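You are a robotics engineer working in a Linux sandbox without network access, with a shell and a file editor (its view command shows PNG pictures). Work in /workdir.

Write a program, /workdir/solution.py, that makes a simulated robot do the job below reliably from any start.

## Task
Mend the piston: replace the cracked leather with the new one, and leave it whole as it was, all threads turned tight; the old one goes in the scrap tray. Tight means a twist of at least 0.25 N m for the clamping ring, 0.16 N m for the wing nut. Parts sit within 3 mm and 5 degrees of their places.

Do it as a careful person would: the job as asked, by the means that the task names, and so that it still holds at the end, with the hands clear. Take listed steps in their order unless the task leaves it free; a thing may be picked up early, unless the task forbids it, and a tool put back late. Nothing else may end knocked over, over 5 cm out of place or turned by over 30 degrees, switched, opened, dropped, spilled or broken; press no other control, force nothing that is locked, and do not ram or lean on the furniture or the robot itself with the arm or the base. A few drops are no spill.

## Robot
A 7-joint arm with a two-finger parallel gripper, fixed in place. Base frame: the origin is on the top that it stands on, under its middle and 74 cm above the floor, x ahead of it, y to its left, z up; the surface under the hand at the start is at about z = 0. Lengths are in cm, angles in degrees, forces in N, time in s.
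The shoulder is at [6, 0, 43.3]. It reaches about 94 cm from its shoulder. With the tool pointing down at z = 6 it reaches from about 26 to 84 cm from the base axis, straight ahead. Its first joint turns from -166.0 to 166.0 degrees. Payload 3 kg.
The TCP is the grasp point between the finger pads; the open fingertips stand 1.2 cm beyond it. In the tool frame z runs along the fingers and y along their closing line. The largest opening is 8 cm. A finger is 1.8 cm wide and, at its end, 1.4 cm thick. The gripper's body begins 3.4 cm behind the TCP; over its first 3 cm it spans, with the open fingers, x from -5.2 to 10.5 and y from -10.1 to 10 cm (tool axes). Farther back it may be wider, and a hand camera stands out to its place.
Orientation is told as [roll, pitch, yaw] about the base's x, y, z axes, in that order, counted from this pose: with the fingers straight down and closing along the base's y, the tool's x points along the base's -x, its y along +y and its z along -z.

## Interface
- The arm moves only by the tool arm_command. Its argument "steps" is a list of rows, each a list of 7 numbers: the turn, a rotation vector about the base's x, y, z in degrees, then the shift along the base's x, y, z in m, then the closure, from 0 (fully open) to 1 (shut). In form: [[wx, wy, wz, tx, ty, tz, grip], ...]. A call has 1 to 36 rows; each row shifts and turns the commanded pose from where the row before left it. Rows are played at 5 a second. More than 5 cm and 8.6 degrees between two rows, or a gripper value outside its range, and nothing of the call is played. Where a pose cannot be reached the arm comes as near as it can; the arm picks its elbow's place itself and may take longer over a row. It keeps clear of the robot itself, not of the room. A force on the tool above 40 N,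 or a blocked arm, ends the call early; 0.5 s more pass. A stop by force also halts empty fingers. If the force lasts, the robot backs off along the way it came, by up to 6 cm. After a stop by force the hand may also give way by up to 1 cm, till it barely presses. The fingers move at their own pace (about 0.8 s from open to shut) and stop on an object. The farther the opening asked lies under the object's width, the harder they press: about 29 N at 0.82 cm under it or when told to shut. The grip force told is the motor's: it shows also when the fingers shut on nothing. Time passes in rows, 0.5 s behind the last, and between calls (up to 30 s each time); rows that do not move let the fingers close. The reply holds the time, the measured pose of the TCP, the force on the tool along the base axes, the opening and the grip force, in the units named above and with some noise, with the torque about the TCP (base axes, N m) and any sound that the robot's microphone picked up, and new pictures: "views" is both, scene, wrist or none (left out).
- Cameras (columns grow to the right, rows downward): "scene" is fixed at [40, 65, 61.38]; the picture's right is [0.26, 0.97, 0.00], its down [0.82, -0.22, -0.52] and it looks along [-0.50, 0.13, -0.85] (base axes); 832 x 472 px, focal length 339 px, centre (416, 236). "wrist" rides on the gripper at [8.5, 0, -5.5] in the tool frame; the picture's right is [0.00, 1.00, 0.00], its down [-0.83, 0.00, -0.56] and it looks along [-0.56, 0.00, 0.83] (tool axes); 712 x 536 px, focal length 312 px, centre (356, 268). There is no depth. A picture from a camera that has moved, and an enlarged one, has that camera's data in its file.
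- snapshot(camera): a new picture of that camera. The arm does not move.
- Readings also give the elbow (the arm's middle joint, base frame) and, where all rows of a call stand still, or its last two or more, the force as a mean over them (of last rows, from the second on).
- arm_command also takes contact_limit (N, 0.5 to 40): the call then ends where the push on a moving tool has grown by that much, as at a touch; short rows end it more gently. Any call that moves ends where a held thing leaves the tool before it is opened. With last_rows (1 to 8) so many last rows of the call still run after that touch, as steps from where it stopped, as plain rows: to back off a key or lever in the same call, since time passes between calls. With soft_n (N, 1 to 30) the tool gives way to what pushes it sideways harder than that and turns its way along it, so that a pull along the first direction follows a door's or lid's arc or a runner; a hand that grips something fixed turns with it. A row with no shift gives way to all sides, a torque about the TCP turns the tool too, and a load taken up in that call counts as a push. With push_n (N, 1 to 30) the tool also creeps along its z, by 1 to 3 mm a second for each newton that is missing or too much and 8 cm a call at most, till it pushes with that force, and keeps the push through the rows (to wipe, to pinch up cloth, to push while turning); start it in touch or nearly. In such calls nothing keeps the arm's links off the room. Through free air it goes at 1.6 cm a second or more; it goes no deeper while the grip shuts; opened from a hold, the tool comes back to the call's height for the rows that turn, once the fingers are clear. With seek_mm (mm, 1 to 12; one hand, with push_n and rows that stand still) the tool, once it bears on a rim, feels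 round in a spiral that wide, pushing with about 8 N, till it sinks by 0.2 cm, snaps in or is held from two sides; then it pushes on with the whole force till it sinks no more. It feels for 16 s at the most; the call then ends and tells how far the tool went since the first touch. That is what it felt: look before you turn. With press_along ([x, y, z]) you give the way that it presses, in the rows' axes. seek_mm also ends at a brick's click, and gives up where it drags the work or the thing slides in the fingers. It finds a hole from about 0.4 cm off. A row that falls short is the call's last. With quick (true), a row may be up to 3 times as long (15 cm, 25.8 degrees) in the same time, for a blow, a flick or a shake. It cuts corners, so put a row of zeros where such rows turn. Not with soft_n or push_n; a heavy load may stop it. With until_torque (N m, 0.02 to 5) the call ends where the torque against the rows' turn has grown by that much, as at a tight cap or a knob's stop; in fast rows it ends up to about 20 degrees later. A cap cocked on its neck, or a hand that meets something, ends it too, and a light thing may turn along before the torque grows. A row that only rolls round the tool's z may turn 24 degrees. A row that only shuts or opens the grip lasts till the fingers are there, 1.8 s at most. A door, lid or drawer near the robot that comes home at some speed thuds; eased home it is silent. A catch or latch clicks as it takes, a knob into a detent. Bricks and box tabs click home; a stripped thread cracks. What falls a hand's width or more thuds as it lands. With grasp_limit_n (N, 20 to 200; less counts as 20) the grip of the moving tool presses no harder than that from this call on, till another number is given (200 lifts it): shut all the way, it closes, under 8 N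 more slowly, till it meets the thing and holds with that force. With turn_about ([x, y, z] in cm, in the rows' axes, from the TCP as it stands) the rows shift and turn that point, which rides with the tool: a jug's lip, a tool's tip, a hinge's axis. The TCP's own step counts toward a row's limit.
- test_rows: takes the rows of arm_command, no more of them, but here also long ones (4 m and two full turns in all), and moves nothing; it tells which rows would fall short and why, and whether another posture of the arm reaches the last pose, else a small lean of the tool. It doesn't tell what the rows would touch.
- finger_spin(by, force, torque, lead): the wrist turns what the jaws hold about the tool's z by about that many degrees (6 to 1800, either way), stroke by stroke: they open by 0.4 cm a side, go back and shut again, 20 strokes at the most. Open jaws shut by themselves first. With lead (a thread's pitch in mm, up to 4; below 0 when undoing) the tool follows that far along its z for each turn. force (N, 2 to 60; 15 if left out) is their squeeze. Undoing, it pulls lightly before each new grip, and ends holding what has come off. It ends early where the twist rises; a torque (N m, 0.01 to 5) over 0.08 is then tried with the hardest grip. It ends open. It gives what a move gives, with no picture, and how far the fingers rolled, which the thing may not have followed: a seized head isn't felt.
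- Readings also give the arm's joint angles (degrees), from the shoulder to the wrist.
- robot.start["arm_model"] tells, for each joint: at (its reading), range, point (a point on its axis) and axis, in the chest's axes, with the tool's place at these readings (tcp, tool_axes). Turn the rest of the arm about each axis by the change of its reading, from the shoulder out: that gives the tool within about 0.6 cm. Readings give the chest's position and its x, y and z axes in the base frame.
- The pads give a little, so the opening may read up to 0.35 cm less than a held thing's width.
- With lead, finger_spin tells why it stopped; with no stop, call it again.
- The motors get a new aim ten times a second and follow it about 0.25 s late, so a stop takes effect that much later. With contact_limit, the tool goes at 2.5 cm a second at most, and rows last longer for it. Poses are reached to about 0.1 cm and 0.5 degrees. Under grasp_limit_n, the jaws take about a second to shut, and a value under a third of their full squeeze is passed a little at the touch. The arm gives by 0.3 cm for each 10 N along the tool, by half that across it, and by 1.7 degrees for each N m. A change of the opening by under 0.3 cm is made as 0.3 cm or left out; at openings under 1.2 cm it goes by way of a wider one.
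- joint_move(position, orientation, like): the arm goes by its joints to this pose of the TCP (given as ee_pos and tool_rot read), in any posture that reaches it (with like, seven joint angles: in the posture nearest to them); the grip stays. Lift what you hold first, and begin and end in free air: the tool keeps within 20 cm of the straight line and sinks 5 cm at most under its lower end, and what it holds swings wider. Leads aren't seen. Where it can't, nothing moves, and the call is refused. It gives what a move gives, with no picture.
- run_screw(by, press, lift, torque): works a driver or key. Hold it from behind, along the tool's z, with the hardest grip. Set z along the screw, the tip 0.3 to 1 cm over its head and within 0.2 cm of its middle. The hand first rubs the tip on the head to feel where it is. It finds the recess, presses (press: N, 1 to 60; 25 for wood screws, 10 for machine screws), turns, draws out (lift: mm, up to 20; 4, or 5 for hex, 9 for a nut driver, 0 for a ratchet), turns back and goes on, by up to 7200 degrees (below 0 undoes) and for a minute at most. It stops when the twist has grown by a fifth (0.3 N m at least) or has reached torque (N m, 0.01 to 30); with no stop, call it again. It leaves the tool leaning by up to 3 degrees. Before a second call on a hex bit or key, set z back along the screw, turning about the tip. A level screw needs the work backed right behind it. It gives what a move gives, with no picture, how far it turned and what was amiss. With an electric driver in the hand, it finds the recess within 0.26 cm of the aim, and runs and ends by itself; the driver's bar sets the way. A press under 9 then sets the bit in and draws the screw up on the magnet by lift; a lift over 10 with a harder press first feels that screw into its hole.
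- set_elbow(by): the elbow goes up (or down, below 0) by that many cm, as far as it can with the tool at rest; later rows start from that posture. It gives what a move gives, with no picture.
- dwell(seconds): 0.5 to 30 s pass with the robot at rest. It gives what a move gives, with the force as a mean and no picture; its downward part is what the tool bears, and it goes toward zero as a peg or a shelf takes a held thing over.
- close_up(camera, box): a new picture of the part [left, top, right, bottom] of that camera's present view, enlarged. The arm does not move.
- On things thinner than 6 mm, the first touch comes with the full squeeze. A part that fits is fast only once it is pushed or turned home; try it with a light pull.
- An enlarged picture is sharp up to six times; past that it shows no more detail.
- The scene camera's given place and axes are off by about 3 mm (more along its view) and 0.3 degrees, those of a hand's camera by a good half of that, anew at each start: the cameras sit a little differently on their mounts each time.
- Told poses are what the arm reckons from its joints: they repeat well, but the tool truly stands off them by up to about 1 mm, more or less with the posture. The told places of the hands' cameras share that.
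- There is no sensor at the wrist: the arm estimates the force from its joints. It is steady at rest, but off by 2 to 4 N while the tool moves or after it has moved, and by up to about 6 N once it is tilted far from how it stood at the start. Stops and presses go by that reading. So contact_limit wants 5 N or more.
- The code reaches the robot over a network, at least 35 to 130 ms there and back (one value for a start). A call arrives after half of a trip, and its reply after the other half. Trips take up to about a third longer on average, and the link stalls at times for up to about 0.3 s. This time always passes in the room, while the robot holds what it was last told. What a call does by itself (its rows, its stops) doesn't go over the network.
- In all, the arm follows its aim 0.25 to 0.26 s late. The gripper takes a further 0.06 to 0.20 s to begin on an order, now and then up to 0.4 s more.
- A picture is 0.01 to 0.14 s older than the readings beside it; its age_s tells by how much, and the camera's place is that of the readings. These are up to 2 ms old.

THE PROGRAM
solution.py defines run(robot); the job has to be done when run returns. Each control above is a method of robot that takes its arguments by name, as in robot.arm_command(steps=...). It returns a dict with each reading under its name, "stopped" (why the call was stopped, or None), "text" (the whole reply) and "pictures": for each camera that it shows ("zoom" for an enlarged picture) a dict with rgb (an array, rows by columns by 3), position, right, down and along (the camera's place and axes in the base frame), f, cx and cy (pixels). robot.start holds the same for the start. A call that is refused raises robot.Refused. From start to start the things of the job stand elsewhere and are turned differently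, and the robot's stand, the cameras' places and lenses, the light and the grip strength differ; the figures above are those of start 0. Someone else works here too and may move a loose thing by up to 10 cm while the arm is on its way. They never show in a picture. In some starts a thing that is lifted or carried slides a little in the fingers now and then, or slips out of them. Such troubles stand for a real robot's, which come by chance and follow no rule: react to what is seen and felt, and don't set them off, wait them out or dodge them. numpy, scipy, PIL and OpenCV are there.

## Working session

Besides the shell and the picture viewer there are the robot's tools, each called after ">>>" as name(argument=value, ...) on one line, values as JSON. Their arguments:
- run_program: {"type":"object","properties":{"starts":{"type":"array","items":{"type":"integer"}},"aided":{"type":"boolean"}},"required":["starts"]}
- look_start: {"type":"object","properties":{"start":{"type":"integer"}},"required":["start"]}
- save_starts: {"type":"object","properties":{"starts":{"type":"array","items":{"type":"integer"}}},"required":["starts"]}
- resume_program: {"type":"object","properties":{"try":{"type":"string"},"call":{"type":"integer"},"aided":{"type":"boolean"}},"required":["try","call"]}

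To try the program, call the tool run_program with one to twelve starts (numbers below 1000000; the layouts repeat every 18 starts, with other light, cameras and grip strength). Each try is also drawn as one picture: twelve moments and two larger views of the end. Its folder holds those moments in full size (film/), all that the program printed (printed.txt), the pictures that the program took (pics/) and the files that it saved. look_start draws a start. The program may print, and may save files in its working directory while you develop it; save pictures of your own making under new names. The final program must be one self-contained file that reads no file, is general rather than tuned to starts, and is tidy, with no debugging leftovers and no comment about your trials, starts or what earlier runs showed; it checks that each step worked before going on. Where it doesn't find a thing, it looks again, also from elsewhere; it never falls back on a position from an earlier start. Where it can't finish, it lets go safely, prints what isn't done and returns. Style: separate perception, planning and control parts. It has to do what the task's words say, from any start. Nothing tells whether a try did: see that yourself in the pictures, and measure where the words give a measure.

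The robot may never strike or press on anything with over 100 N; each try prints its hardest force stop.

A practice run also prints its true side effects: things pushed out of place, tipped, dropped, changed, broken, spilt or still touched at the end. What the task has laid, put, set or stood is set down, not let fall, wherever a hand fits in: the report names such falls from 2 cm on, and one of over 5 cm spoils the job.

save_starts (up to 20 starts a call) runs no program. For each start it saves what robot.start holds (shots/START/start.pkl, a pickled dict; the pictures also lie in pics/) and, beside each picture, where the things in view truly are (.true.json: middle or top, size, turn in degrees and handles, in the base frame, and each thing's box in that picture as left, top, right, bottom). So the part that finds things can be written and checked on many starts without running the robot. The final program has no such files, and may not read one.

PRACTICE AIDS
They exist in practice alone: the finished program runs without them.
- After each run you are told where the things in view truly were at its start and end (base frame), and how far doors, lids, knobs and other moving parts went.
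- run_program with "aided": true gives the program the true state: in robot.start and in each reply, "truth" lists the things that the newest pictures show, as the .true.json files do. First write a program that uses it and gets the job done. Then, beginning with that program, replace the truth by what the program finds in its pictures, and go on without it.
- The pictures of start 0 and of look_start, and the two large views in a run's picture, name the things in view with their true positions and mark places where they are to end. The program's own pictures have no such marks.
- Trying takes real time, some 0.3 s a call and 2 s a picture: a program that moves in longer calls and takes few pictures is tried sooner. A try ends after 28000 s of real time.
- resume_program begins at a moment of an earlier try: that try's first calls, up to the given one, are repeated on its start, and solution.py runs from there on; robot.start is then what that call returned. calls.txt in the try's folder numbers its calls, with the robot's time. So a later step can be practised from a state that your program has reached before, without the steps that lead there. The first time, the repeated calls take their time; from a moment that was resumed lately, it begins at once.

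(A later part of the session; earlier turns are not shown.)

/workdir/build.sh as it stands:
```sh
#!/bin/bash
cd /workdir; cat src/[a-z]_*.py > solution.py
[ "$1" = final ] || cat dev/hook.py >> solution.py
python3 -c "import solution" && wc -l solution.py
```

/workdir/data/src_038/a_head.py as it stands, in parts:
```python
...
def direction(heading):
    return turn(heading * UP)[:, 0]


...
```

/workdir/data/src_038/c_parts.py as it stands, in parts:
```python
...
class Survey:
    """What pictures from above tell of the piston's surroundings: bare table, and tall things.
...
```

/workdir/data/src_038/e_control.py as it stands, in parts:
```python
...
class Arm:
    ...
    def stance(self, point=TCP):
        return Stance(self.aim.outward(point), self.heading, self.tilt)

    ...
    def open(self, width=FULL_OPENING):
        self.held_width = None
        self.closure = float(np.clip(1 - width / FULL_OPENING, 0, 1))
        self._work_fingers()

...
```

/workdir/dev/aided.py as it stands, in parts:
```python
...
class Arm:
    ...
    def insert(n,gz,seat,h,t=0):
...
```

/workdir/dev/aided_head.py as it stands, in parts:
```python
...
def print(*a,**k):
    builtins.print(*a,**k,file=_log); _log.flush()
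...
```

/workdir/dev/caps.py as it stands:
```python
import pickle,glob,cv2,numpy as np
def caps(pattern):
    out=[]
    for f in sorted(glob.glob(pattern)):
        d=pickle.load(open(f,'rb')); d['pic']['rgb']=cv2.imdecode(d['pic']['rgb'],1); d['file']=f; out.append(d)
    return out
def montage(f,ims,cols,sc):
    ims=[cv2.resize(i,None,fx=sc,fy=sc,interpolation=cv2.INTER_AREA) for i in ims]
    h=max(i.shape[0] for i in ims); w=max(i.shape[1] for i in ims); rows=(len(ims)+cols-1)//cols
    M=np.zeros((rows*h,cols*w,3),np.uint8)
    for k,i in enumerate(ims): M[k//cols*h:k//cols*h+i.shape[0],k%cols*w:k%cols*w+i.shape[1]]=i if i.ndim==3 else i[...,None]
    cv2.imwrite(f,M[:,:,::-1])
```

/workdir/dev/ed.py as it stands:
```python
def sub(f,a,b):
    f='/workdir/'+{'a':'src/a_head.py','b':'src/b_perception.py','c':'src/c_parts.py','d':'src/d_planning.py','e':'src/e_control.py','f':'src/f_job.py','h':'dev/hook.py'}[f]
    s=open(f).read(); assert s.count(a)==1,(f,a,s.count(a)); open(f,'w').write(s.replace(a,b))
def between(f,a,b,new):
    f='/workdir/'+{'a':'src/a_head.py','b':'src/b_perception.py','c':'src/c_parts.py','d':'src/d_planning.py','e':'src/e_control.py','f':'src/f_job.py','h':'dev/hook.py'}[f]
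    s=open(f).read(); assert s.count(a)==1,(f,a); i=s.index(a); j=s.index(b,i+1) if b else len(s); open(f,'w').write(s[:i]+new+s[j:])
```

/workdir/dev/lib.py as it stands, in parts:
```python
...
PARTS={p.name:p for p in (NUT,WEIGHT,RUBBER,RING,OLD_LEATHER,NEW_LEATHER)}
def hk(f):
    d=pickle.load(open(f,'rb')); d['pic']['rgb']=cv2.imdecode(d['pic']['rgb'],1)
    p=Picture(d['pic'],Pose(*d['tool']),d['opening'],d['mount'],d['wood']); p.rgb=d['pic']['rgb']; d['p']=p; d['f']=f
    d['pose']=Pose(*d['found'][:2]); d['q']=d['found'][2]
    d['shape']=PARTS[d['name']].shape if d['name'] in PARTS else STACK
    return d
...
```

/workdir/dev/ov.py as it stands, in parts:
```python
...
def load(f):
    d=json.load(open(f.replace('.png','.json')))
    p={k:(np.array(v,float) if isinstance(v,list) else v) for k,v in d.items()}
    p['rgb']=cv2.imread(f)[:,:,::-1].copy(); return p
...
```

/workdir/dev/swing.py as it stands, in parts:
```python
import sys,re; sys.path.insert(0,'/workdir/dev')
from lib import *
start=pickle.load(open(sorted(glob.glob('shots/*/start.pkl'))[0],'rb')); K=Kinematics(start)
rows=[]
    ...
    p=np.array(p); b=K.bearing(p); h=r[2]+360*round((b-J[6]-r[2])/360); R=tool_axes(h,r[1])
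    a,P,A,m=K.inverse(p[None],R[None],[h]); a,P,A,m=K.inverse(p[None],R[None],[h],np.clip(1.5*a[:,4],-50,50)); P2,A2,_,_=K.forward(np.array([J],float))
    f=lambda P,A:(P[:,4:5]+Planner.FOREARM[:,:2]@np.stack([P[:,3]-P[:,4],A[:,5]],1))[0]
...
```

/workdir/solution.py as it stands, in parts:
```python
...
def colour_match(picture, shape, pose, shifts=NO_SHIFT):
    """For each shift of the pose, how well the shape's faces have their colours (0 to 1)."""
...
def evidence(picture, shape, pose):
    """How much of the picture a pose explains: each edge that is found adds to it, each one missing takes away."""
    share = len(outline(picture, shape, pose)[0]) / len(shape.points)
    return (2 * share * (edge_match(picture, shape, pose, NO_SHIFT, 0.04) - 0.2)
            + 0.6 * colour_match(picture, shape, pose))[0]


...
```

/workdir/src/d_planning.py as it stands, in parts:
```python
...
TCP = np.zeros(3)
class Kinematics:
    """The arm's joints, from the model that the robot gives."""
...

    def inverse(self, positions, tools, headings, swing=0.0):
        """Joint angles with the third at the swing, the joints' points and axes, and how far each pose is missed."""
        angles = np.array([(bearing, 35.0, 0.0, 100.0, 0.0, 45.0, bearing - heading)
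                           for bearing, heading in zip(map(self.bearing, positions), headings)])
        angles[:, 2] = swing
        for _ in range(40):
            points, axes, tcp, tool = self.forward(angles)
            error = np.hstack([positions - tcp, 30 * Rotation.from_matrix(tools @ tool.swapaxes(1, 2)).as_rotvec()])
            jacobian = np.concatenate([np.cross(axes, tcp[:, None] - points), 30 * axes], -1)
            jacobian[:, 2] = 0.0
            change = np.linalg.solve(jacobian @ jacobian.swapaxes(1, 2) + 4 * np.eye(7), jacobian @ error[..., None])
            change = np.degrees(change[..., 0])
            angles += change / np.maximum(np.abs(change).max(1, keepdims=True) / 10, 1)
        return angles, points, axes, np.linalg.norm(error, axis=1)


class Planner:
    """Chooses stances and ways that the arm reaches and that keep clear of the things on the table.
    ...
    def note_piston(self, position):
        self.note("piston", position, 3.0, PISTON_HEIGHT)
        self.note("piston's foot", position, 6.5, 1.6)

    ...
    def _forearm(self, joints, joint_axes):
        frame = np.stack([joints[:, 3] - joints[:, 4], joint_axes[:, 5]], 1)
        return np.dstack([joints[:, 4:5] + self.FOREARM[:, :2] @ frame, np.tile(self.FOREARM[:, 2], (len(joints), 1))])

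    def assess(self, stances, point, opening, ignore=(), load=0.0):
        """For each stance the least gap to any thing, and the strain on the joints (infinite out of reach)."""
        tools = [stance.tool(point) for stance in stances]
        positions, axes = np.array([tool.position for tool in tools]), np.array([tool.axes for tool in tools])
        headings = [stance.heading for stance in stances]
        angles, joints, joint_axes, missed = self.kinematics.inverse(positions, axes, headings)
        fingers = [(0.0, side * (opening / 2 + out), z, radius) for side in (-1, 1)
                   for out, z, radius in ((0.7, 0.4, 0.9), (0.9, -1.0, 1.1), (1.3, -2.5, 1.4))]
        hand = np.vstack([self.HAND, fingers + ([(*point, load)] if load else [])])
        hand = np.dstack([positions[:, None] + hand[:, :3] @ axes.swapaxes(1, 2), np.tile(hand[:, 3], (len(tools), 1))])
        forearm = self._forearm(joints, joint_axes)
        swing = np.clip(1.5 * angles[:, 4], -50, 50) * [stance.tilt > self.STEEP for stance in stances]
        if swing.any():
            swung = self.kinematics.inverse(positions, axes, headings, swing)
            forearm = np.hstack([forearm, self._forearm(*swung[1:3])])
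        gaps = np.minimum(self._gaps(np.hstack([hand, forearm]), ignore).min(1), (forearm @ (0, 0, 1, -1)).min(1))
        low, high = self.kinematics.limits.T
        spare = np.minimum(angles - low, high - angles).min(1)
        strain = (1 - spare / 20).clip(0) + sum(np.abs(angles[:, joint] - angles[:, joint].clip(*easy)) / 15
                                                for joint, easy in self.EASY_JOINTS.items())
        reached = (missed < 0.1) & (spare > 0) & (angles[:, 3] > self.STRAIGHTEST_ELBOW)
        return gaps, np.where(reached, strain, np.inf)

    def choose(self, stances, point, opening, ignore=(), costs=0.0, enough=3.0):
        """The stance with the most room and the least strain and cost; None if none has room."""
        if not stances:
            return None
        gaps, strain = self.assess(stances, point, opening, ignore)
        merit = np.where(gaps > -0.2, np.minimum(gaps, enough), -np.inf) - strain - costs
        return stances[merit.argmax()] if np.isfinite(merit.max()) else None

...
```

```bash
cd /workdir; cat > /tmp/e.py <<'EOF'
import sys; sys.path.insert(0,'/workdir/dev')
from ed import *
sub('d','''    def inverse(self, positions, tools, headings, swing=0.0):
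        """Joint angles with the third at the swing, the joints' points and axes, and how far each pose is missed."""
''','''    def inverse(self, positions, tools, headings, idle=2):
        """Joint angles, the joints' points and axes, and how far each pose is missed.

        The idle joint stays at 0: the third for a posture with the elbow up, the fifth for one with it swung out.
        """
''')
sub('d','''        angles[:, 2] = swing
''','')
sub('d','jacobian[:, 2] = 0.0','jacobian[:, idle] = 0.0')
sub('d','''        swing = np.clip(1.5 * angles[:, 4], -50, 50) * [stance.tilt > self.STEEP for stance in stances]
        if swing.any():
            swung = self.kinematics.inverse(positions, axes, headings, swing)
            forearm = np.hstack([forearm, self._forearm(*swung[1:3])])
''','''        steep = np.array([stance.tilt > self.STEEP for stance in stances])
        if steep.any():
            swung = self._forearm(*self.kinematics.inverse(positions, axes, headings, idle=4)[1:3])
            forearm = np.hstack([forearm, np.where(steep[:, None, None], swung, forearm)])
''')
EOF
python3 /tmp/e.py; awk 'length>120' src/*.py
sed -i 's/np.clip(1.5\*a\[:,4\],-50,50)/4/' dev/swing.py; python3 dev/swing.py | cut -c1-220 | tail -32; cat data/astray5.log
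```

```text
035_start4 762 rel 26 tilt 62 reach 51 real [-31, 68, 11, 99] model [-20, 68, 0, 99] ball shift [1. 2. 3. 1. 2.] dz [-0. -1. -1. -1. -1.]
035_start4 784 rel 26 tilt 62 reach 51 real [-35, 68, 14, 100] model [-20, 68, 0, 98] ball shift [2. 3. 5. 2. 3.] dz [-1. -1. -2. -2. -2.]
035_start4 806 rel 26 tilt 62 reach 51 real [-36, 67, 15, 100] model [-20, 68, 0, 99] ball shift [2. 3. 5. 2. 2.] dz [ 0. -1. -2. -1. -1.]
035_start4 828 rel 26 tilt 62 reach 51 real [-35, 68, 14, 100] model [-20, 68, 0, 98] ball shift [1. 2. 4. 2. 2.] dz [-1. -1. -2. -2. -2.]
035_start4 850 rel 27 tilt 62 reach 51 real [-36, 68, 15, 100] model [-20, 68, 0, 98] ball shift [1. 2. 4. 2. 2.] dz [-0. -1. -2. -1. -2.]
035_start6 616 rel 86 tilt 55 reach 55 real [-36, 102, -19, 47] model [-45, 103, 0, 45] ball shift [2. 3. 6. 2. 3.] dz [1. 2. 4. 2. 2.]
035_start8 144 rel -49 tilt 55 reach 51 real [127, 84, 77, 109] model [31, 89, 0, 74] ball shift [ 5. 14. 27.  7. 10.] dz [ 2. -1. -5. -2. -4.]
035_start9 148 rel -50 tilt 85 reach 39 real [7, 95, 27, 100] model [38, 97, 0, 92] ball shift [ 3.  8. 15.  5.  7.] dz [ 1.  3.  5. -2. -1.]
035_start9 412 rel -79 tilt 45 reach 34 real [33, 142, 22, 25] model [37, 142, 0, 23] ball shift [2. 4. 6. 3. 4.] dz [ 1.  2.  3. -0.  0.]
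036_start1 587 rel 100 tilt 85 reach 39 real [-42, 128, -21, 49] model [-46, 128, 0, 48] ball shift [2. 5. 8. 3. 4.] dz [1. 3. 6. 3. 4.]
036_start15 140 rel 101 tilt 55 reach 46 real [11, 122, -85, 64] model [-47, 129, 0, 20] ball shift [ 7. 17. 32. 10. 15.] dz [ 3.  7. 11.  8. 10.]
036_start3 144 rel 70 tilt 61 reach 53 real [-52, 96, 15, 65] model [-43, 96, 0, 64] ball shift [1. 3. 5. 2. 2.] dz [-1. -2. -4. -2. -2.]
036_start3 377 rel 86 tilt 43 reach 44 real [0, 125, -65, 46] model [-40, 130, 0, 24] ball shift [ 6. 12. 22.  8. 12.] dz [2. 4. 6. 5. 7.]
036_start4 603 rel 78 tilt 83 reach 52 real [9, 84, -59, 106] model [-54, 95, 0, 74] ball shift [ 8. 15. 26.  9. 11.] dz [ 4.  6. 10.  7.  9.]
036_start4 654 rel 71 tilt 55 reach 47 real [8, 108, -54, 70] model [-40, 111, 0, 51] ball shift [ 4. 11. 21.  6. 10.] dz [2. 4. 6. 5. 6.]
036_start7 149 rel 118 tilt 85 reach 41 real [10, 128, -93, 93] model [-45, 136, 0, 28] ball shift [ 7. 22. 44. 10. 16.] dz [ 2. 10. 20.  8. 13.]
039_start12 604 rel 105 tilt 85 reach 39 real [-45, 129, -4, 46] model [-45, 131, 0, 42] ball shift [1. 2. 3. 1. 2.] dz [0. 1. 2. 0. 1.]
039_start15 280 rel 101 tilt 62 reach 40 real [-43, 135, -28, 28] model [-45, 137, 0, 24] ball shift [3. 5. 8. 4. 5.] dz [2. 3. 5. 4. 4.]
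039_start15 302 rel -64 tilt 55 reach 65 real [-26, 45, 65, 99] model [38, 49, 0, 85] ball shift [3. 4. 8. 3. 4.] dz [ 2.  1.  1.  0. -0.]
039_start15 324 rel 101 tilt 62 reach 40 real [-45, 137, -10, 24] model [-45, 137, 0, 24] ball shift [1. 2. 3. 2. 2.] dz [1. 1. 2. 1. 2.]
039_start15 345 rel 71 tilt 45 reach 63 real [-52, 76, 23, 63] model [-36, 77, 0, 61] ball shift [2. 4. 6. 3. 3.] dz [-1. -2. -4. -1. -2.]
039_start15 444 rel 116 tilt 85 reach 39 real [-13, 130, -79, 74] model [-44, 137, 0, 30] ball shift [ 7. 18. 35. 10. 15.] dz [ 2. 10. 19.  8. 13.]
039_start15 683 rel 101 tilt 62 reach 46 real [-28, 123, -58, 44] model [-48, 127, 0, 27] ball shift [ 6. 11. 19.  8. 11.] dz [ 3.  7. 11.  7.  9.]
039_start4 146 rel 57 tilt 62 reach 54 real [17, 75, -51, 97] model [-38, 79, 0, 81] ball shift [ 4.  9. 16.  5.  7.] dz [1. 2. 3. 4. 5.]
039_start67 370 rel 88 tilt 61 reach 55 real [-58, 110, 10, 48] model [-54, 110, 0, 48] ball shift [1. 2. 4. 1. 2.] dz [-1. -2. -3. -1. -2.]
039_start67 650 rel 56 tilt 62 reach 58 real [-35, 63, -3, 88] model [-38, 63, 0, 88] ball shift [0. 1. 1. 0. 0.] dz [-0. -0.  0. -0.  0.]
039_start67 671 rel 56 tilt 58 reach 58 real [-42, 68, 6, 83] model [-36, 68, 0, 83] ball shift [0. 1. 2. 0. 1.] dz [ 0. -0. -1. -0. -0.]
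039_start77 318 rel 116 tilt 84 reach 35 real [22, 135, -96, 105] model [-41, 142, 0, 32] ball shift [ 7. 23. 48. 10. 17.] dz [ 2.  8. 16.  9. 12.]
039_start77 603 rel 101 tilt 62 reach 40 real [-46, 136, 6, 24] model [-46, 136, 0, 24] ball shift [0. 1. 1. 1. 1.] dz [-0. -1. -1. -1. -1.]
039_start78 327 rel -4 tilt 36 reach 45 real [12, 111, -11, 55] model [2, 111, 0, 55] ball shift [1. 2. 4. 2. 2.] dz [ 0. -0. -0.  1.  1.]
039_start78 646 rel 41 tilt 62 reach 56 real [4, 58, -30, 103] model [-30, 59, 0, 97] ball shift [2. 4. 7. 3. 4.] dz [0. 1. 1. 2. 2.]
039_start78 668 rel 41 tilt 62 reach 56 real [-19, 59, -10, 98] model [-30, 60, 0, 97] ball shift [1. 2. 2. 1. 1.] dz [0. 1. 1. 1. 1.]
187
```

```bash
cd /workdir; cat > /tmp/h.py <<'EOF'
import sys; sys.path.insert(0,'/workdir/dev')
from lib import *
start=pickle.load(open(sorted(glob.glob('shots/*/start.pkl'))[0],'rb')); K=Kinematics(start)
for f in sorted(glob.glob('runs/039*/cap_*astray_*')):
    d=hk(f)
    if d['q']<0.5: continue
    S=pickle.load(open(f.rsplit('/',1)[0]+'/survey.pkl','rb')); sv=Survey.__new__(Survey); sv.corner=S['corner']; sv._to_not_bare=S['bare']; sv._to_tall=np.full((111,111,31),50.)
    P=Planner(K); P.survey=sv; P.note_piston(d['piston']); part=PARTS[d['name']]
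    holds=list(P.holds(part.shape,d['pose'])); st=P.choose([h.stance for h in holds],TCP,part.table_width,("piston's foot",),np.array([h.cost for h in holds]),enough=1.0)
    h=next((h for h in holds if h.stance is st),None)
    print(f[9:].replace('locate_astray_',''),(d['pose'].position-d['piston']).round(1),'lean',round(d['pose'].lean),h and (round(h.stance.heading),h.stance.tilt,h.stance.position[2].round(2),'w',round(h.width,2),'rel',round(h.release_tilt),'cost',round(h.cost,1),'ends',round(abs(direction(h.stance.heading+90)@d['pose'].axes[:,2]),2)))
EOF
python3 /tmp/h.py | sed 's/np.float64//g'
```

```text
start12/cap_280_cracked.pkl [16.2  2.2  0. ] lean 0 (-84, 0, (1.43), 'w', (5.79), 'rel', 0, 'cost', (0.0), 'ends', (0.0))
start12/cap_478_rubber.pkl [ 8.6 18.3  0. ] lean 0 (-69, 0, (1.3), 'w', (5.64), 'rel', 0, 'cost', (0.0), 'ends', (0.0))
start12/cap_499_rubber.pkl [12.  11.9 -0. ] lean 0 (-75, 0, (1.3), 'w', (5.64), 'rel', 0, 'cost', (0.0), 'ends', (0.0))
start12/cap_586_nut.pkl [-20.  -10.    2.6] lean 180 (94, -24, (1.56), 'w', (4.89), 'rel', 62, 'cost', (12.3), 'ends', (0.0))
start12/cap_615_nut.pkl [-12.1 -15.8  -0. ] lean 0 (97, 0, (1.3), 'w', (2.1), 'rel', 0, 'cost', (0.0), 'ends', (0.0))
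start15/cap_268_ring.pkl [ -5.8 -27.3   2.9] lean 180 (114, -24, (1.88), 'w', (4.88), 'rel', 62, 'cost', (10.3), 'ends', (0.0))
start15/cap_292_ring.pkl [-14.1 -17.4   2.6] lean 90 (-63, 0, (2.8), 'w', (4.96), 'rel', 55, 'cost', (3.5), 'ends', (0.05))
start15/cap_313_ring.pkl [ 13.6 -23.6   2.9] lean 180 (-21, -24, (2.01), 'w', (4.88), 'rel', 62, 'cost', (10.3), 'ends', (0.0))
start15/cap_335_ring.pkl [-14.7 -14.7   2.6] lean 88 (121, -24, (2.93), 'w', (4.88), 'rel', 45, 'cost', (2.1), 'ends', (0.02))
start15/cap_356_ring.pkl [ 11.9 -27.7   0.2] lean 0 (-97, 0, (1.54), 'w', (4.88), 'rel', 0, 'cost', (0.0), 'ends', (0.0))
start15/cap_431_new.pkl [25.1  5.2  1.7] lean 180 (17, -24, (1.56), 'w', (5.8), 'rel', 85, 'cost', (9.8), 'ends', (0.0))
start15/cap_457_new.pkl [-14.6 -15.1   0.1] lean 0 (-23, 0, (1.43), 'w', (5.8), 'rel', 0, 'cost', (0.0), 'ends', (0.0))
start15/cap_672_nut.pkl [-15.1 -11.2   1.6] lean 122 (114, -24, (1.56), 'w', (4.88), 'rel', 62, 'cost', (3.5), 'ends', (0.01))
start15/cap_694_nut.pkl [ -6.3 -17.7   0. ] lean 0 (114, 0, (2.06), 'w', (4.88), 'rel', 0, 'cost', (0.0), 'ends', (0.0))
start4/cap_129_nut.pkl [ -1.2 -17.9   1.6] lean 122 (154, -24, (1.56), 'w', (4.88), 'rel', 62, 'cost', (3.6), 'ends', (0.02))
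start4/cap_157_nut.pkl [  7.8 -17.7  -0. ] lean 0 (-41, 0, (1.3), 'w', (2.1), 'rel', 0, 'cost', (0.1), 'ends', (0.0))
start4/cap_342_cracked.pkl [11.5  6.7  0. ] lean 0 (-83, 0, (1.33), 'w', (5.8), 'rel', 0, 'cost', (0.0), 'ends', (0.0))
start4/cap_437_ring.pkl [ -1.5 -21.1   0.1] lean 0 (-114, 0, (1.57), 'w', (4.88), 'rel', 0, 'cost', (0.0), 'ends', (0.0))
start67/cap_283_cracked.pkl [10.9  2.  -0. ] lean 0 (182, 0, (1.34), 'w', (5.8), 'rel', 0, 'cost', (0.0), 'ends', (0.0))
start67/cap_356_new.pkl [9.2 3.3 1.7] lean 180 (178, -24, (1.56), 'w', (5.8), 'rel', 85, 'cost', (8.4), 'ends', (0.0))
start67/cap_411_new.pkl [ 16.4 -14.6   0. ] lean 0 (-94, 0, (1.39), 'w', (5.8), 'rel', 0, 'cost', (0.0), 'ends', (0.0))
start67/cap_635_nut.pkl [-1.1 -5.5  2.4] lean 180 (88, -24, (1.56), 'w', (4.89), 'rel', 62, 'cost', (14.2), 'ends', (0.0))
start67/cap_661_nut.pkl [16.5 -7.3  1.3] lean 117 (70, -24, (1.56), 'w', (4.89), 'rel', 58, 'cost', (3.6), 'ends', (0.04))
start67/cap_682_nut.pkl [16.7 -7.2 -0. ] lean 0 (-20, 0, (1.3), 'w', (2.1), 'rel', 0, 'cost', (0.2), 'ends', (0.0))
start75/cap_299_cracked.pkl [16.6  1.5 -0. ] lean 0 (-44, 0, (1.3), 'w', (5.79), 'rel', 0, 'cost', (0.0), 'ends', (0.0))
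start75/cap_372_new.pkl [46.3 11.4 -0. ] lean 0 None
start75/cap_403_new.pkl [46.3 11.4 -0.1] lean 0 None
start75/cap_431_new.pkl [46.5 11.3  0.1] lean 0 None
start75/cap_461_new.pkl [46.4 11.4 -0.1] lean 0 None
start75/cap_489_new.pkl [46.5 11.3  0.1] lean 0 None
start76/cap_273_cracked.pkl [11.8  4.  -0.2] lean 0 (-43, 0, (1.32), 'w', (5.79), 'rel', 0, 'cost', (0.0), 'ends', (0.0))
start76/cap_478_rubber.pkl [ 5.6 -5.9  0.5] lean 12 (127, -12, (1.39), 'w', (5.65), 'rel', -2, 'cost', (0.6), 'ends', (0.13))
start76/cap_500_rubber.pkl [ 13.6 -10.6  -0.1] lean 0 (-99, 0, (1.3), 'w', (5.64), 'rel', 0, 'cost', (0.0), 'ends', (0.0))
start76/cap_640_nut.pkl [ 3.9 -7.9  1.4] lean 122 (143, -12, (1.39), 'w', (2.41), 'rel', -12, 'cost', (13.3), 'ends', (0.84))
start76/cap_679_nut.pkl [ 3.9 -7.9  1.4] lean 122 (143, -12, (1.39), 'w', (2.41), 'rel', -12, 'cost', (13.3), 'ends', (0.84))
start76/cap_716_nut.pkl [ 3.9 -7.9  1.4] lean 122 (173, -24, (1.56), 'w', (4.85), 'rel', 62, 'cost', (7.1), 'ends', (0.16))
start77/cap_307_new.pkl [12.4 -1.7  1.8] lean 180 (145, -24, (1.56), 'w', (5.8), 'rel', 85, 'cost', (8.9), 'ends', (0.0))
start77/cap_331_new.pkl [-13.2 -13.7   0. ] lean 0 (201, -12, (1.45), 'w', (5.8), 'rel', -12, 'cost', (0.2), 'ends', (0.0))
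start77/cap_529_weight.pkl [  5.9 -11.5   0.1] lean 0 (-31, 0, (1.3), 'w', (4.24), 'rel', 0, 'cost', (0.0), 'ends', (0.0))
start77/cap_592_nut.pkl [ -4.6 -19.8   1.5] lean 122 (87, -24, (1.56), 'w', (4.88), 'rel', 62, 'cost', (3.6), 'ends', (0.03))
start77/cap_614_nut.pkl [ -6.3 -17.6   0. ] lean 0 (-77, 0, (2.18), 'w', (4.89), 'rel', 0, 'cost', (0.2), 'ends', (0.0))
start78/cap_314_new.pkl [ 7.8 -6.8  1.5] lean 36 (-2, 0, (2.66), 'w', (5.81), 'rel', 36, 'cost', (0.9), 'ends', (0.0))
start78/cap_336_new.pkl [ 13.3 -23.9   0. ] lean 0 (-98, 0, (1.37), 'w', (5.8), 'rel', 0, 'cost', (0.0), 'ends', (0.0))
start78/cap_402_ring.pkl [ 8.8 -5.7 -0. ] lean 0 (112, 0, (1.47), 'w', (4.88), 'rel', 0, 'cost', (0.0), 'ends', (0.0))
start78/cap_634_nut.pkl [-1.5  6.7  1.5] lean 122 (110, 40, (1.6), 'w', (4.88), 'rel', -24, 'cost', (8.2), 'ends', (0.05))
start78/cap_657_nut.pkl [11.9 11.3  1.5] lean 122 (80, -24, (1.56), 'w', (4.88), 'rel', 62, 'cost', (3.5), 'ends', (0.0))
start78/cap_679_nut.pkl [12.2 12.5 -0. ] lean 0 (170, 0, (1.3), 'w', (2.1), 'rel', 0, 'cost', (0.0), 'ends', (0.0))
```

```bash
cd /workdir; for i in $(seq 56); do [ -f data/astray5.pkl ] && break; sleep 10; done; ls -la data/astray5.pkl
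```

```text
ls: cannot access 'data/astray5.pkl': No such file or directory
```

```bash
cd /workdir; for i in $(seq 56); do [ -f data/astray5.pkl ] && break; sleep 10; done; ls -la data/astray5.pkl; cat data/astray5.log
```

```text
-rw-r--r-- 1 agent agent 930230 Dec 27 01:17 data/astray5.pkl
187
```

```bash
cd /workdir; cat > /tmp/a.py <<'EOF'
import pickle,numpy as np
R=pickle.load(open('data/astray5.pkl','rb'))
def good(r,c):
    dl=abs(c['lean']-r['tilt'])
    if r['name']=='valve rubber': dl=min(dl,abs(180-c['lean']-r['tilt']))
    return c['err']<0.45 and dl<8
near=[r for r in R if r['off']<3.2]; far=[r for r in R if r['off']>4.5]
print(len(near),len(far))
for ws in ((0.3,),(0.15,),(0.05,),(0.3,0.05)):
  for wc in (0.6,0.4,0.3,0.2):
    bad=[]
    for r in near:
        c=max((c for c in r['found'] if c['w'] in ws),key=lambda c:c['ev']+wc*c['c']+0.08*c['rest'])
        if not good(r,c): bad.append(r['f'][5:].replace('_locate_astray','').replace('start','').replace('/cap','')[:-4]+'(%.2f)'%(c['e']+0.2*c['c']))
    fq=sorted([(lambda c:c['e']+0.2*c['c'])(max((c for c in r['found'] if c['w'] in ws),key=lambda c:c['ev']+wc*c['c']+0.08*c['rest'])) for r in far])[::-1][:5]
    print(ws,wc,len(bad),np.round(fq,2),*bad[:9])
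EOF
python3 /tmp/a.py
```

```text
156 24
(0.3,) 0.6 5 [0.52 0.51 0.51 0.51 0.5 ] 034_15_1028_ring(0.53) 034_15_689_weight(0.63) 035_9_397_cracked(0.55) 036_3_362_cracked(0.54) 039_76_587_nut(0.40)
(0.3,) 0.4 4 [0.52 0.52 0.51 0.51 0.51] 034_15_1028_ring(0.53) 034_15_689_weight(0.63) 035_9_397_cracked(0.55) 036_3_362_cracked(0.54)
(0.3,) 0.3 4 [0.53 0.52 0.52 0.51 0.51] 034_15_1028_ring(0.53) 034_15_689_weight(0.63) 035_9_397_cracked(0.55) 036_3_362_cracked(0.54)
(0.3,) 0.2 4 [0.53 0.52 0.52 0.51 0.51] 034_15_1028_ring(0.53) 034_15_689_weight(0.63) 035_9_397_cracked(0.55) 036_3_362_cracked(0.54)
(0.15,) 0.6 4 [0.53 0.51 0.5  0.48 0.47] 034_15_125_nut(0.62) 034_15_689_weight(0.63) 035_9_397_cracked(0.55) 036_3_362_cracked(0.54)
(0.15,) 0.4 4 [0.53 0.52 0.52 0.51 0.51] 034_15_125_nut(0.62) 034_15_689_weight(0.63) 035_9_397_cracked(0.55) 036_3_362_cracked(0.54)
(0.15,) 0.3 4 [0.53 0.52 0.52 0.51 0.51] 034_15_125_nut(0.62) 034_15_689_weight(0.63) 035_9_397_cracked(0.55) 036_3_362_cracked(0.54)
(0.15,) 0.2 4 [0.53 0.52 0.52 0.51 0.51] 034_15_125_nut(0.63) 034_15_689_weight(0.63) 035_9_397_cracked(0.55) 036_3_362_cracked(0.54)
(0.05,) 0.6 4 [0.57 0.56 0.53 0.52 0.51] 034_15_125_nut(0.62) 034_15_689_weight(0.63) 035_9_397_cracked(0.55) 036_3_362_cracked(0.54)
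(0.05,) 0.4 4 [0.53 0.52 0.52 0.51 0.51] 034_15_125_nut(0.62) 034_15_689_weight(0.63) 035_9_397_cracked(0.55) 036_3_362_cracked(0.54)
(0.05,) 0.3 4 [0.53 0.52 0.52 0.51 0.51] 034_15_125_nut(0.62) 034_15_689_weight(0.63) 035_9_397_cracked(0.55) 036_3_362_cracked(0.54)
(0.05,) 0.2 4 [0.53 0.52 0.52 0.51 0.51] 034_15_125_nut(0.63) 034_15_689_weight(0.63) 035_9_397_cracked(0.55) 036_3_362_cracked(0.54)
(0.3, 0.05) 0.6 4 [0.52 0.51 0.51 0.51 0.5 ] 034_15_689_weight(0.63) 035_9_397_cracked(0.55) 036_3_362_cracked(0.54) 039_76_587_nut(0.40)
(0.3, 0.05) 0.4 3 [0.52 0.52 0.51 0.51 0.51] 034_15_689_weight(0.63) 035_9_397_cracked(0.55) 036_3_362_cracked(0.54)
(0.3, 0.05) 0.3 3 [0.53 0.52 0.52 0.51 0.51] 034_15_689_weight(0.63) 035_9_397_cracked(0.55) 036_3_362_cracked(0.54)
(0.3, 0.05) 0.2 3 [0.53 0.52 0.52 0.51 0.51] 034_15_689_weight(0.63) 035_9_397_cracked(0.55) 036_3_362_cracked(0.54)
```

```bash
cd /workdir; python3 - <<'EOF'
import sys; sys.path.insert(0,'/workdir/dev')
from ed import *
sub('c','+ 0.6 * colour_match(picture, shape, pose))[0]','+ 0.4 * colour_match(picture, shape, pose))[0]')
EOF
./build.sh final; cat src/[a-z]_*.py dev/hook.py dev/stress3.py > solution.py
```

```text
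1725 solution.py
```

>>> run_program(starts=[76,77,67,12,79,80,81,82,83,84], aided=true)

```text
start 76: the program ran to its end; ended at 1268 s after 705 calls; force stops 0; side effects: none; picture: runs/040_start76/film.png
truly, at the start (base frame, cm): new leather middle [60.6, 22.4, 0.9], turned 67.0 degrees; valve rubber middle [52.0, 8.0, 9.4], turned 0.0 degrees; valve weight middle [52.0, 8.0, 10.4], turned 0.0 degrees; clamping ring middle [52.0, 8.0, 7.8], turned 0.0 degrees; wing nut middle [52.0, 8.0, 13.0], turned 0.0 degrees; cracked leather middle [52.0, 8.0, 6.9], turned 0.0 degrees; pist scrap top [78.5, 9.1, 0.4], turned 95.0 degrees
truly, at the end (base frame, cm): new leather middle [52.1, 8.0, 6.9], turned 15.0 degrees; valve rubber middle [52.1, 8.0, 9.4], turned 143.0 degrees; valve weight middle [52.0, 8.0, 10.4], turned -1.0 degrees; clamping ring middle [52.0, 8.0, 7.8], turned 26.0 degrees; wing nut middle [52.0, 8.0, 13.0], turned -1.0 degrees; cracked leather middle [78.6, 9.1, 1.3], turned 127.0 degrees; pist scrap top [78.5, 9.1, 0.4], turned 95.0 degrees; scrap tray middle [78.5, 9.1, 1.3], turned 95.0 degrees; parts rest middle [25.0, 5.0, 1.1], turned 0.0 degrees
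drop valve rubber [5.7, -9.0, 0.3] t 0 call 138
setback 138 let go
drop clamping ring [7.7, -6.8, 1.8] t 11 call 321
setback 321 let go
drop wing nut [-1.8, -12.3, 1.2] t 180 call 551
setback 551 let go
The piston has its new leather, and the cracked one is in the scrap tray.

start 77: the program ran to its end; ended at 1451 s after 800 calls; force stops 0; side effects: none; picture: runs/040_start77/film.png
truly, at the start (base frame, cm): new leather middle [66.3, 19.7, 0.9], turned -71.0 degrees; valve rubber middle [52.0, 23.0, 9.4], turned 0.0 degrees; valve weight middle [52.0, 23.0, 10.4], turned 0.0 degrees; clamping ring middle [52.0, 23.0, 7.8], turned 0.0 degrees; wing nut middle [52.0, 23.0, 13.0], turned 0.0 degrees; cracked leather middle [52.0, 23.0, 6.9], turned 0.0 degrees; pist scrap top [86.0, 20.5, 0.4], turned 1.0 degrees; leaflet middle [37.6, 45.7, 13.3], turned -8.0 degrees; parts rest middle [25.0, 20.0, 1.1], turned 0.0 degrees
truly, at the end (base frame, cm): new leather middle [52.1, 23.0, 6.9], turned -38.0 degrees; valve rubber middle [52.0, 23.0, 9.4], turned 0.0 degrees; valve weight middle [52.0, 22.9, 10.4], turned -128.0 degrees; clamping ring middle [52.0, 23.0, 7.8], turned 82.0 degrees; wing nut middle [52.0, 23.0, 13.0], turned 0.0 degrees; cracked leather middle [84.9, 20.6, 1.3], turned 45.0 degrees; pist scrap top [86.0, 20.5, 0.4], turned 1.0 degrees; leaflet middle [37.6, 45.7, 13.3], turned -8.0 degrees; parts rest middle [25.0, 20.0, 1.1], turned 0.0 degrees
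drop cracked leather [9.7, 2.2, 0.9] t 180 call 257
setback 257 let go
setback 367 the clamping ring sits badly in the fingers
drop valve weight [4.9, -9.2, 0.8] t 0 call 535
setback 535 let go
drop wing nut [-13.0, -10.7, 0.9] t 122 call 601
setback 601 let go
setback 623 the arm was held up: the pose is out of reach
setback 664 the part slipped from the fingers
The piston has its new leather, and the cracked one is in the scrap tray.

start 67: the program ran to its end; ended at 1427 s after 754 calls; force stops 0; side effects: none; picture: runs/040_start67/film.png
truly, at the start (base frame, cm): new leather middle [63.1, 26.7, 0.9], turned -83.0 degrees; valve rubber middle [47.0, 18.0, 9.4], turned 0.0 degrees; valve weight middle [47.0, 18.0, 10.4], turned 0.0 degrees; clamping ring middle [47.0, 18.0, 7.8], turned 0.0 degrees; wing nut middle [47.0, 18.0, 13.0], turned 0.0 degrees; cracked leather middle [47.0, 18.0, 6.9], turned 0.0 degrees; pist scrap top [82.2, 26.1, 0.4], turned -34.0 degrees; parts rest middle [20.0, 15.0, 1.1], turned 0.0 degrees; leaflet middle [20.2, 38.4, 13.3], turned 12.0 degrees
truly, at the end (base frame, cm): new leather middle [47.0, 18.0, 6.9], turned -36.0 degrees; valve rubber middle [47.0, 18.0, 9.4], turned -4.0 degrees; valve weight middle [47.1, 17.9, 10.4], turned -107.0 degrees; clamping ring middle [47.0, 18.0, 7.8], turned 79.0 degrees; wing nut middle [47.0, 18.0, 13.0], turned 0.0 degrees; cracked leather middle [82.1, 26.1, 1.3], turned 6.0 degrees; pist scrap top [82.3, 26.1, 0.4], turned -34.0 degrees; leaflet middle [20.2, 38.4, 13.3], turned 12.0 degrees; parts rest middle [20.0, 15.1, 1.1], turned 0.0 degrees
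drop wing nut [-12.1, -9.5, 0.9] t 90 call 103
setback 103 let go
setback 140 the part slipped from the fingers
setback 244 the part slipped from the fingers
drop cracked leather [20.6, 5.2, 0.8] t 0 call 382
setback 382 let go
drop valve weight [2.9, -10.7, 0.7] t 0 call 607
setback 607 let go
The piston has its new leather, and the cracked one is in the scrap tray.

start 12: the program ran to its end; ended at 1331 s after 738 calls; force stops 0; side effects: none; picture: runs/040_start12/film.png
truly, at the start (base frame, cm): new leather middle [68.4, 8.8, 0.9], turned -3.0 degrees; valve rubber middle [57.0, 13.0, 9.4], turned 0.0 degrees; valve weight middle [57.0, 13.0, 10.4], turned 0.0 degrees; clamping ring middle [57.0, 13.0, 7.8], turned 0.0 degrees; wing nut middle [57.0, 13.0, 13.0], turned 0.0 degrees; cracked leather middle [57.0, 13.0, 6.9], turned 0.0 degrees; pist scrap top [89.9, 12.9, 0.4], turned 16.0 degrees; parts rest middle [30.0, 10.0, 1.1], turned 0.0 degrees; leaflet middle [27.5, 37.7, 13.3], turned 17.0 degrees
truly, at the end (base frame, cm): new leather middle [57.0, 12.9, 6.9], turned 158.0 degrees; valve rubber middle [57.0, 13.0, 9.4], turned 0.0 degrees; valve weight middle [57.0, 13.0, 10.4], turned 0.0 degrees; clamping ring middle [57.0, 13.0, 7.8], turned 80.0 degrees; wing nut middle [57.0, 13.0, 13.0], turned 180.0 degrees; cracked leather middle [87.8, 12.2, 1.3], turned 90.0 degrees; pist scrap top [90.1, 12.9, 0.4], turned 16.0 degrees; parts rest middle [30.0, 10.0, 1.1], turned 0.0 degrees; leaflet middle [27.5, 37.7, 13.3], turned 17.0 degrees; scrap tray middle [90.1, 12.9, 1.3], turned 16.0 degrees
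drop cracked leather [22.1, 4.8, 0.9] t 0 call 258
setback 258 let go
drop new leather [23.7, -6.7, 0.9] t 0 call 329
setback 329 let go
drop wing nut [-8.2, -6.7, 0.9] t 122 call 558
setback 558 let go
The piston has its new leather, and the cracked one is in the scrap tray.

start 79: the program ran to its end; ended at 1315 s after 691 calls; force stops 0; side effects: none; picture: runs/040_start79/film.png
truly, at the start (base frame, cm): new leather middle [61.9, 1.2, 0.9], turned -107.0 degrees; valve rubber middle [52.0, 13.0, 9.4], turned 0.0 degrees; valve weight middle [52.0, 13.0, 10.4], turned 0.0 degrees; clamping ring middle [52.0, 13.0, 7.8], turned 0.0 degrees; wing nut middle [52.0, 13.0, 13.0], turned 0.0 degrees; cracked leather middle [52.0, 13.0, 6.9], turned 0.0 degrees; pist scrap top [81.5, 22.2, 0.4], turned -18.0 degrees; parts rest middle [25.0, 10.0, 1.1], turned 0.0 degrees
truly, at the end (base frame, cm): new leather middle [52.1, 13.0, 6.9], turned -53.0 degrees; valve rubber middle [52.0, 13.0, 9.4], turned 2.0 degrees; valve weight middle [52.0, 13.0, 10.4], turned 0.0 degrees; clamping ring middle [52.0, 13.0, 7.8], turned 69.0 degrees; wing nut middle [52.0, 13.0, 13.0], turned -1.0 degrees; cracked leather middle [81.0, 20.8, 1.3], turned -85.0 degrees; pist scrap top [81.5, 22.2, 0.4], turned -18.0 degrees; leaflet middle [32.9, 34.0, 13.3], turned -5.0 degrees; parts rest middle [25.0, 10.0, 1.1], turned 0.0 degrees; scrap tray middle [81.5, 22.2, 1.3], turned -18.0 degrees
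drop wing nut [-7.5, -8.4, 1.2] t 180 call 104
setback 104 let go
drop clamping ring [5.5, -17.2, 1.4] t 0 call 360
setback 360 let go
drop valve rubber [10.7, 0.2, 0.3] t 180 call 519
setback 519 let go
The piston has its new leather, and the cracked one is in the scrap tray.

start 80: the program ran to its end; ended at 1306 s after 713 calls; force stops 0; side effects: none; picture: runs/040_start80/film.png
truly, at the start (base frame, cm): new leather middle [62.9, 10.3, 0.9], turned 63.0 degrees; valve rubber middle [52.0, 8.0, 9.4], turned 0.0 degrees; valve weight middle [52.0, 8.0, 10.4], turned 0.0 degrees; clamping ring middle [52.0, 8.0, 7.8], turned 0.0 degrees; wing nut middle [52.0, 8.0, 13.0], turned 0.0 degrees; cracked leather middle [52.0, 8.0, 6.9], turned 0.0 degrees; pist scrap top [84.8, 13.7, 0.4], turned -48.0 degrees; leaflet middle [19.0, 28.7, 13.3], turned -6.0 degrees; pump barrel middle [82.0, 41.0, 11.0], turned 0.0 degrees
truly, at the end (base frame, cm): new leather middle [52.0, 8.0, 6.9], turned -86.0 degrees; valve rubber middle [52.0, 8.1, 9.4], turned 0.0 degrees; valve weight middle [52.0, 8.0, 10.4], turned -7.0 degrees; clamping ring middle [52.0, 8.0, 7.8], turned 71.0 degrees; wing nut middle [52.0, 8.0, 13.0], turned 0.0 degrees; cracked leather middle [84.8, 13.9, 1.3], turned -98.0 degrees; pist scrap top [84.9, 13.7, 0.4], turned -48.0 degrees; parts rest middle [25.0, 5.0, 1.1], turned 0.0 degrees; leaflet middle [19.0, 28.7, 13.3], turned -6.0 degrees; scrap tray middle [84.9, 13.7, 1.3], turned -48.0 degrees
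drop cracked leather [18.1, 3.7, 0.9] t 0 call 257
setback 257 let go
drop new leather [16.8, -2.7, 0.9] t 0 call 326
setback 326 let go
drop wing nut [-8.0, -6.1, 1.2] t 180 call 547
setback 547 let go
The piston has its new leather, and the cracked one is in the scrap tray.

start 81: the program ran to its end; ended at 1234 s after 652 calls; force stops 0; side effects: none; picture: runs/040_start81/film.png
truly, at the start (base frame, cm): new leather middle [44.7, 41.0, 0.9], turned -83.0 degrees; valve rubber middle [37.0, 23.0, 9.4], turned 0.0 degrees; valve weight middle [37.0, 23.0, 10.4], turned 0.0 degrees; clamping ring middle [37.0, 23.0, 7.8], turned 0.0 degrees; wing nut middle [37.0, 23.0, 13.0], turned 0.0 degrees; cracked leather middle [37.0, 23.0, 6.9], turned 0.0 degrees; pist scrap top [53.7, 22.0, 0.4], turned -156.0 degrees; scrap tray middle [53.7, 22.0, 1.3], turned -156.0 degrees
truly, at the end (base frame, cm): new leather middle [37.0, 23.0, 6.9], turned -72.0 degrees; valve rubber middle [37.0, 23.0, 9.4], turned -20.0 degrees; valve weight middle [37.0, 23.0, 10.4], turned 0.0 degrees; clamping ring middle [37.0, 23.0, 7.8], turned -156.0 degrees; wing nut middle [43.6, 6.9, 1.2], turned -176.0 degrees; cracked leather middle [53.4, 22.2, 1.3], turned -25.0 degrees; pist scrap top [53.7, 22.0, 0.4], turned -156.0 degrees; scrap tray middle [53.7, 22.0, 1.3], turned -156.0 degrees; parts rest middle [10.0, 20.0, 1.1], turned 0.0 degrees
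drop valve rubber [5.2, -1.7, 1.3] t 180 call 138
setback 138 let go
setback 173 the hand met something on its way to the valve rubber
drop clamping ring [2.5, -7.3, 1.4] t 0 call 323
setback 323 let go
drop wing nut [-8.7, -10.8, 1.2] t 0 call 581
setback 581 let go
setback 614 the arm was held up: the pose is out of reach
setback 639 the arm was held up: the pose is out of reach
setback 640 the arm was held up: the pose is out of reach
setback 641 the arm was held up: the pose is out of reach
setback 642 the arm was held up: the pose is out of reach
setback 643 the arm was held up: the pose is out of reach
setback 644 the arm was held up: the pose is out of reach
setback 645 the arm was held up: the pose is out of reach
setback 646 the arm was held up: the pose is out of reach
Stopped because the arm was held up: the pose is out of reach. Not done: fit the wing nut; clear the hand.
setback 647 the arm was held up: the pose is out of reach

start 82: the program ran to its end; ended at 1127 s after 667 calls; force stops 0; side effects: pist flap on the floor; picture: runs/040_start82/film.png
truly, at the start (base frame, cm): new leather middle [53.4, 29.1, 0.9], turned -144.0 degrees; valve rubber middle [42.0, 23.0, 9.4], turned 0.0 degrees; valve weight middle [42.0, 23.0, 10.4], turned 0.0 degrees; clamping ring middle [42.0, 23.0, 7.8], turned 0.0 degrees; wing nut middle [42.0, 23.0, 13.0], turned 0.0 degrees; cracked leather middle [42.0, 23.0, 6.9], turned 0.0 degrees; pist scrap top [69.4, 26.8, 0.4], turned 126.0 degrees
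truly, at the end (base frame, cm): new leather middle [42.1, 23.0, 6.9], turned -160.0 degrees; valve rubber middle [85.4, -57.8, -71.3], turned 106.0 degrees; valve weight middle [45.0, 6.4, 0.8], turned 28.0 degrees; clamping ring middle [42.0, 23.0, 7.8], turned 78.0 degrees; wing nut middle [54.0, 10.9, 1.2], turned 179.0 degrees; cracked leather middle [69.2, 26.5, 1.3], turned 54.0 degrees; pist scrap top [69.4, 26.8, 0.4], turned 126.0 degrees; scrap tray middle [69.4, 26.8, 1.3], turned 126.0 degrees
drop new leather [8.9, 4.8, 1.0] t 0 call 288
setback 288 let go
drop valve rubber [43.4, -80.7, -71.2] t 90 call 467
setback 467 let go
setback 487 the valve rubber is not to be seen
setback 511 the valve rubber is not to be seen
setback 532 the valve rubber is not to be seen
setback 556 the valve rubber is not to be seen
setback 577 the valve rubber is not to be seen
setback 600 the valve rubber is not to be seen
setback 621 the valve rubber is not to be seen
setback 645 the valve rubber is not to be seen
setback 666 the valve rubber is not to be seen
Stopped because the valve rubber is not to be seen. Not done: fit the valve rubber; fit the valve weight; fit the wing nut; clear the hand.

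start 83: the program ran to its end; ended at 1318 s after 728 calls; force stops 0; side effects: none; picture: runs/040_start83/film.png
truly, at the start (base frame, cm): new leather middle [69.0, 15.1, 0.9], turned -44.0 degrees; valve rubber middle [47.0, 18.0, 9.4], turned 0.0 degrees; valve weight middle [47.0, 18.0, 10.4], turned 0.0 degrees; clamping ring middle [47.0, 18.0, 7.8], turned 0.0 degrees; wing nut middle [47.0, 18.0, 13.0], turned 0.0 degrees; cracked leather middle [47.0, 18.0, 6.9], turned 0.0 degrees; pist scrap top [75.0, 29.9, 0.4], turned 36.0 degrees
truly, at the end (base frame, cm): new leather middle [47.0, 18.0, 6.9], turned -16.0 degrees; valve rubber middle [46.9, 18.0, 9.4], turned 3.0 degrees; valve weight middle [47.0, 18.0, 10.4], turned -98.0 degrees; clamping ring middle [47.0, 18.0, 7.8], turned 168.0 degrees; wing nut middle [47.0, 18.0, 13.0], turned -180.0 degrees; cracked leather middle [74.9, 29.9, 1.3], turned 117.0 degrees; pist scrap top [75.0, 29.9, 0.4], turned 36.0 degrees; parts rest middle [20.0, 15.0, 1.1], turned 0.0 degrees; scrap tray middle [75.0, 29.9, 1.3], turned 36.0 degrees
setback 229 something held the hand back as it rose
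setback 230 something held the hand back as it rose
setback 231 something held the hand back as it rose
setback 232 the part slipped from the fingers
drop new leather [12.8, -0.3, 1.0] t 0 call 300
setback 300 let go
drop valve weight [1.2, -12.0, 0.9] t 0 call 506
setback 506 let go
drop wing nut [2.8, -12.8, 1.3] t 180 call 577
setback 577 let go
The piston has its new leather, and the cracked one is in the scrap tray.

start 84: the program ran to its end; ended at 1340 s after 750 calls; force stops 0; side effects: none; picture: runs/040_start84/film.png
truly, at the start (base frame, cm): new leather middle [68.4, 8.8, 0.9], turned -3.0 degrees; valve rubber middle [57.0, 13.0, 9.4], turned 0.0 degrees; valve weight middle [57.0, 13.0, 10.4], turned 0.0 degrees; clamping ring middle [57.0, 13.0, 7.8], turned 0.0 degrees; wing nut middle [57.0, 13.0, 13.0], turned 0.0 degrees; cracked leather middle [57.0, 13.0, 6.9], turned 0.0 degrees; pist scrap top [89.9, 12.9, 0.4], turned 16.0 degrees; leaflet middle [27.5, 37.7, 13.3], turned 17.0 degrees; parts rest middle [30.0, 10.0, 1.1], turned 0.0 degrees
truly, at the end (base frame, cm): new leather middle [57.0, 13.0, 6.9], turned -36.0 degrees; valve rubber middle [57.0, 13.0, 9.4], turned -1.0 degrees; valve weight middle [57.0, 13.0, 10.4], turned -1.0 degrees; clamping ring middle [57.0, 13.0, 7.8], turned 91.0 degrees; wing nut middle [57.0, 13.0, 13.0], turned 179.0 degrees; cracked leather middle [87.4, 12.4, 1.3], turned 163.0 degrees; pist scrap top [89.9, 12.9, 0.4], turned 16.0 degrees; parts rest middle [30.0, 10.0, 1.1], turned 0.0 degrees; leaflet middle [27.5, 37.7, 13.3], turned 17.0 degrees; scrap tray middle [89.9, 12.9, 1.3], turned 16.0 degrees
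drop new leather [24.4, -3.2, 2.0] t 31 call 278
setback 278 let go
drop clamping ring [-1.0, -15.1, 1.4] t 0 call 365
setback 365 let go
drop wing nut [-1.5, -11.1, 1.2] t 180 call 565
setback 565 let go
The piston has its new leather, and the cracked one is in the scrap tray.
```

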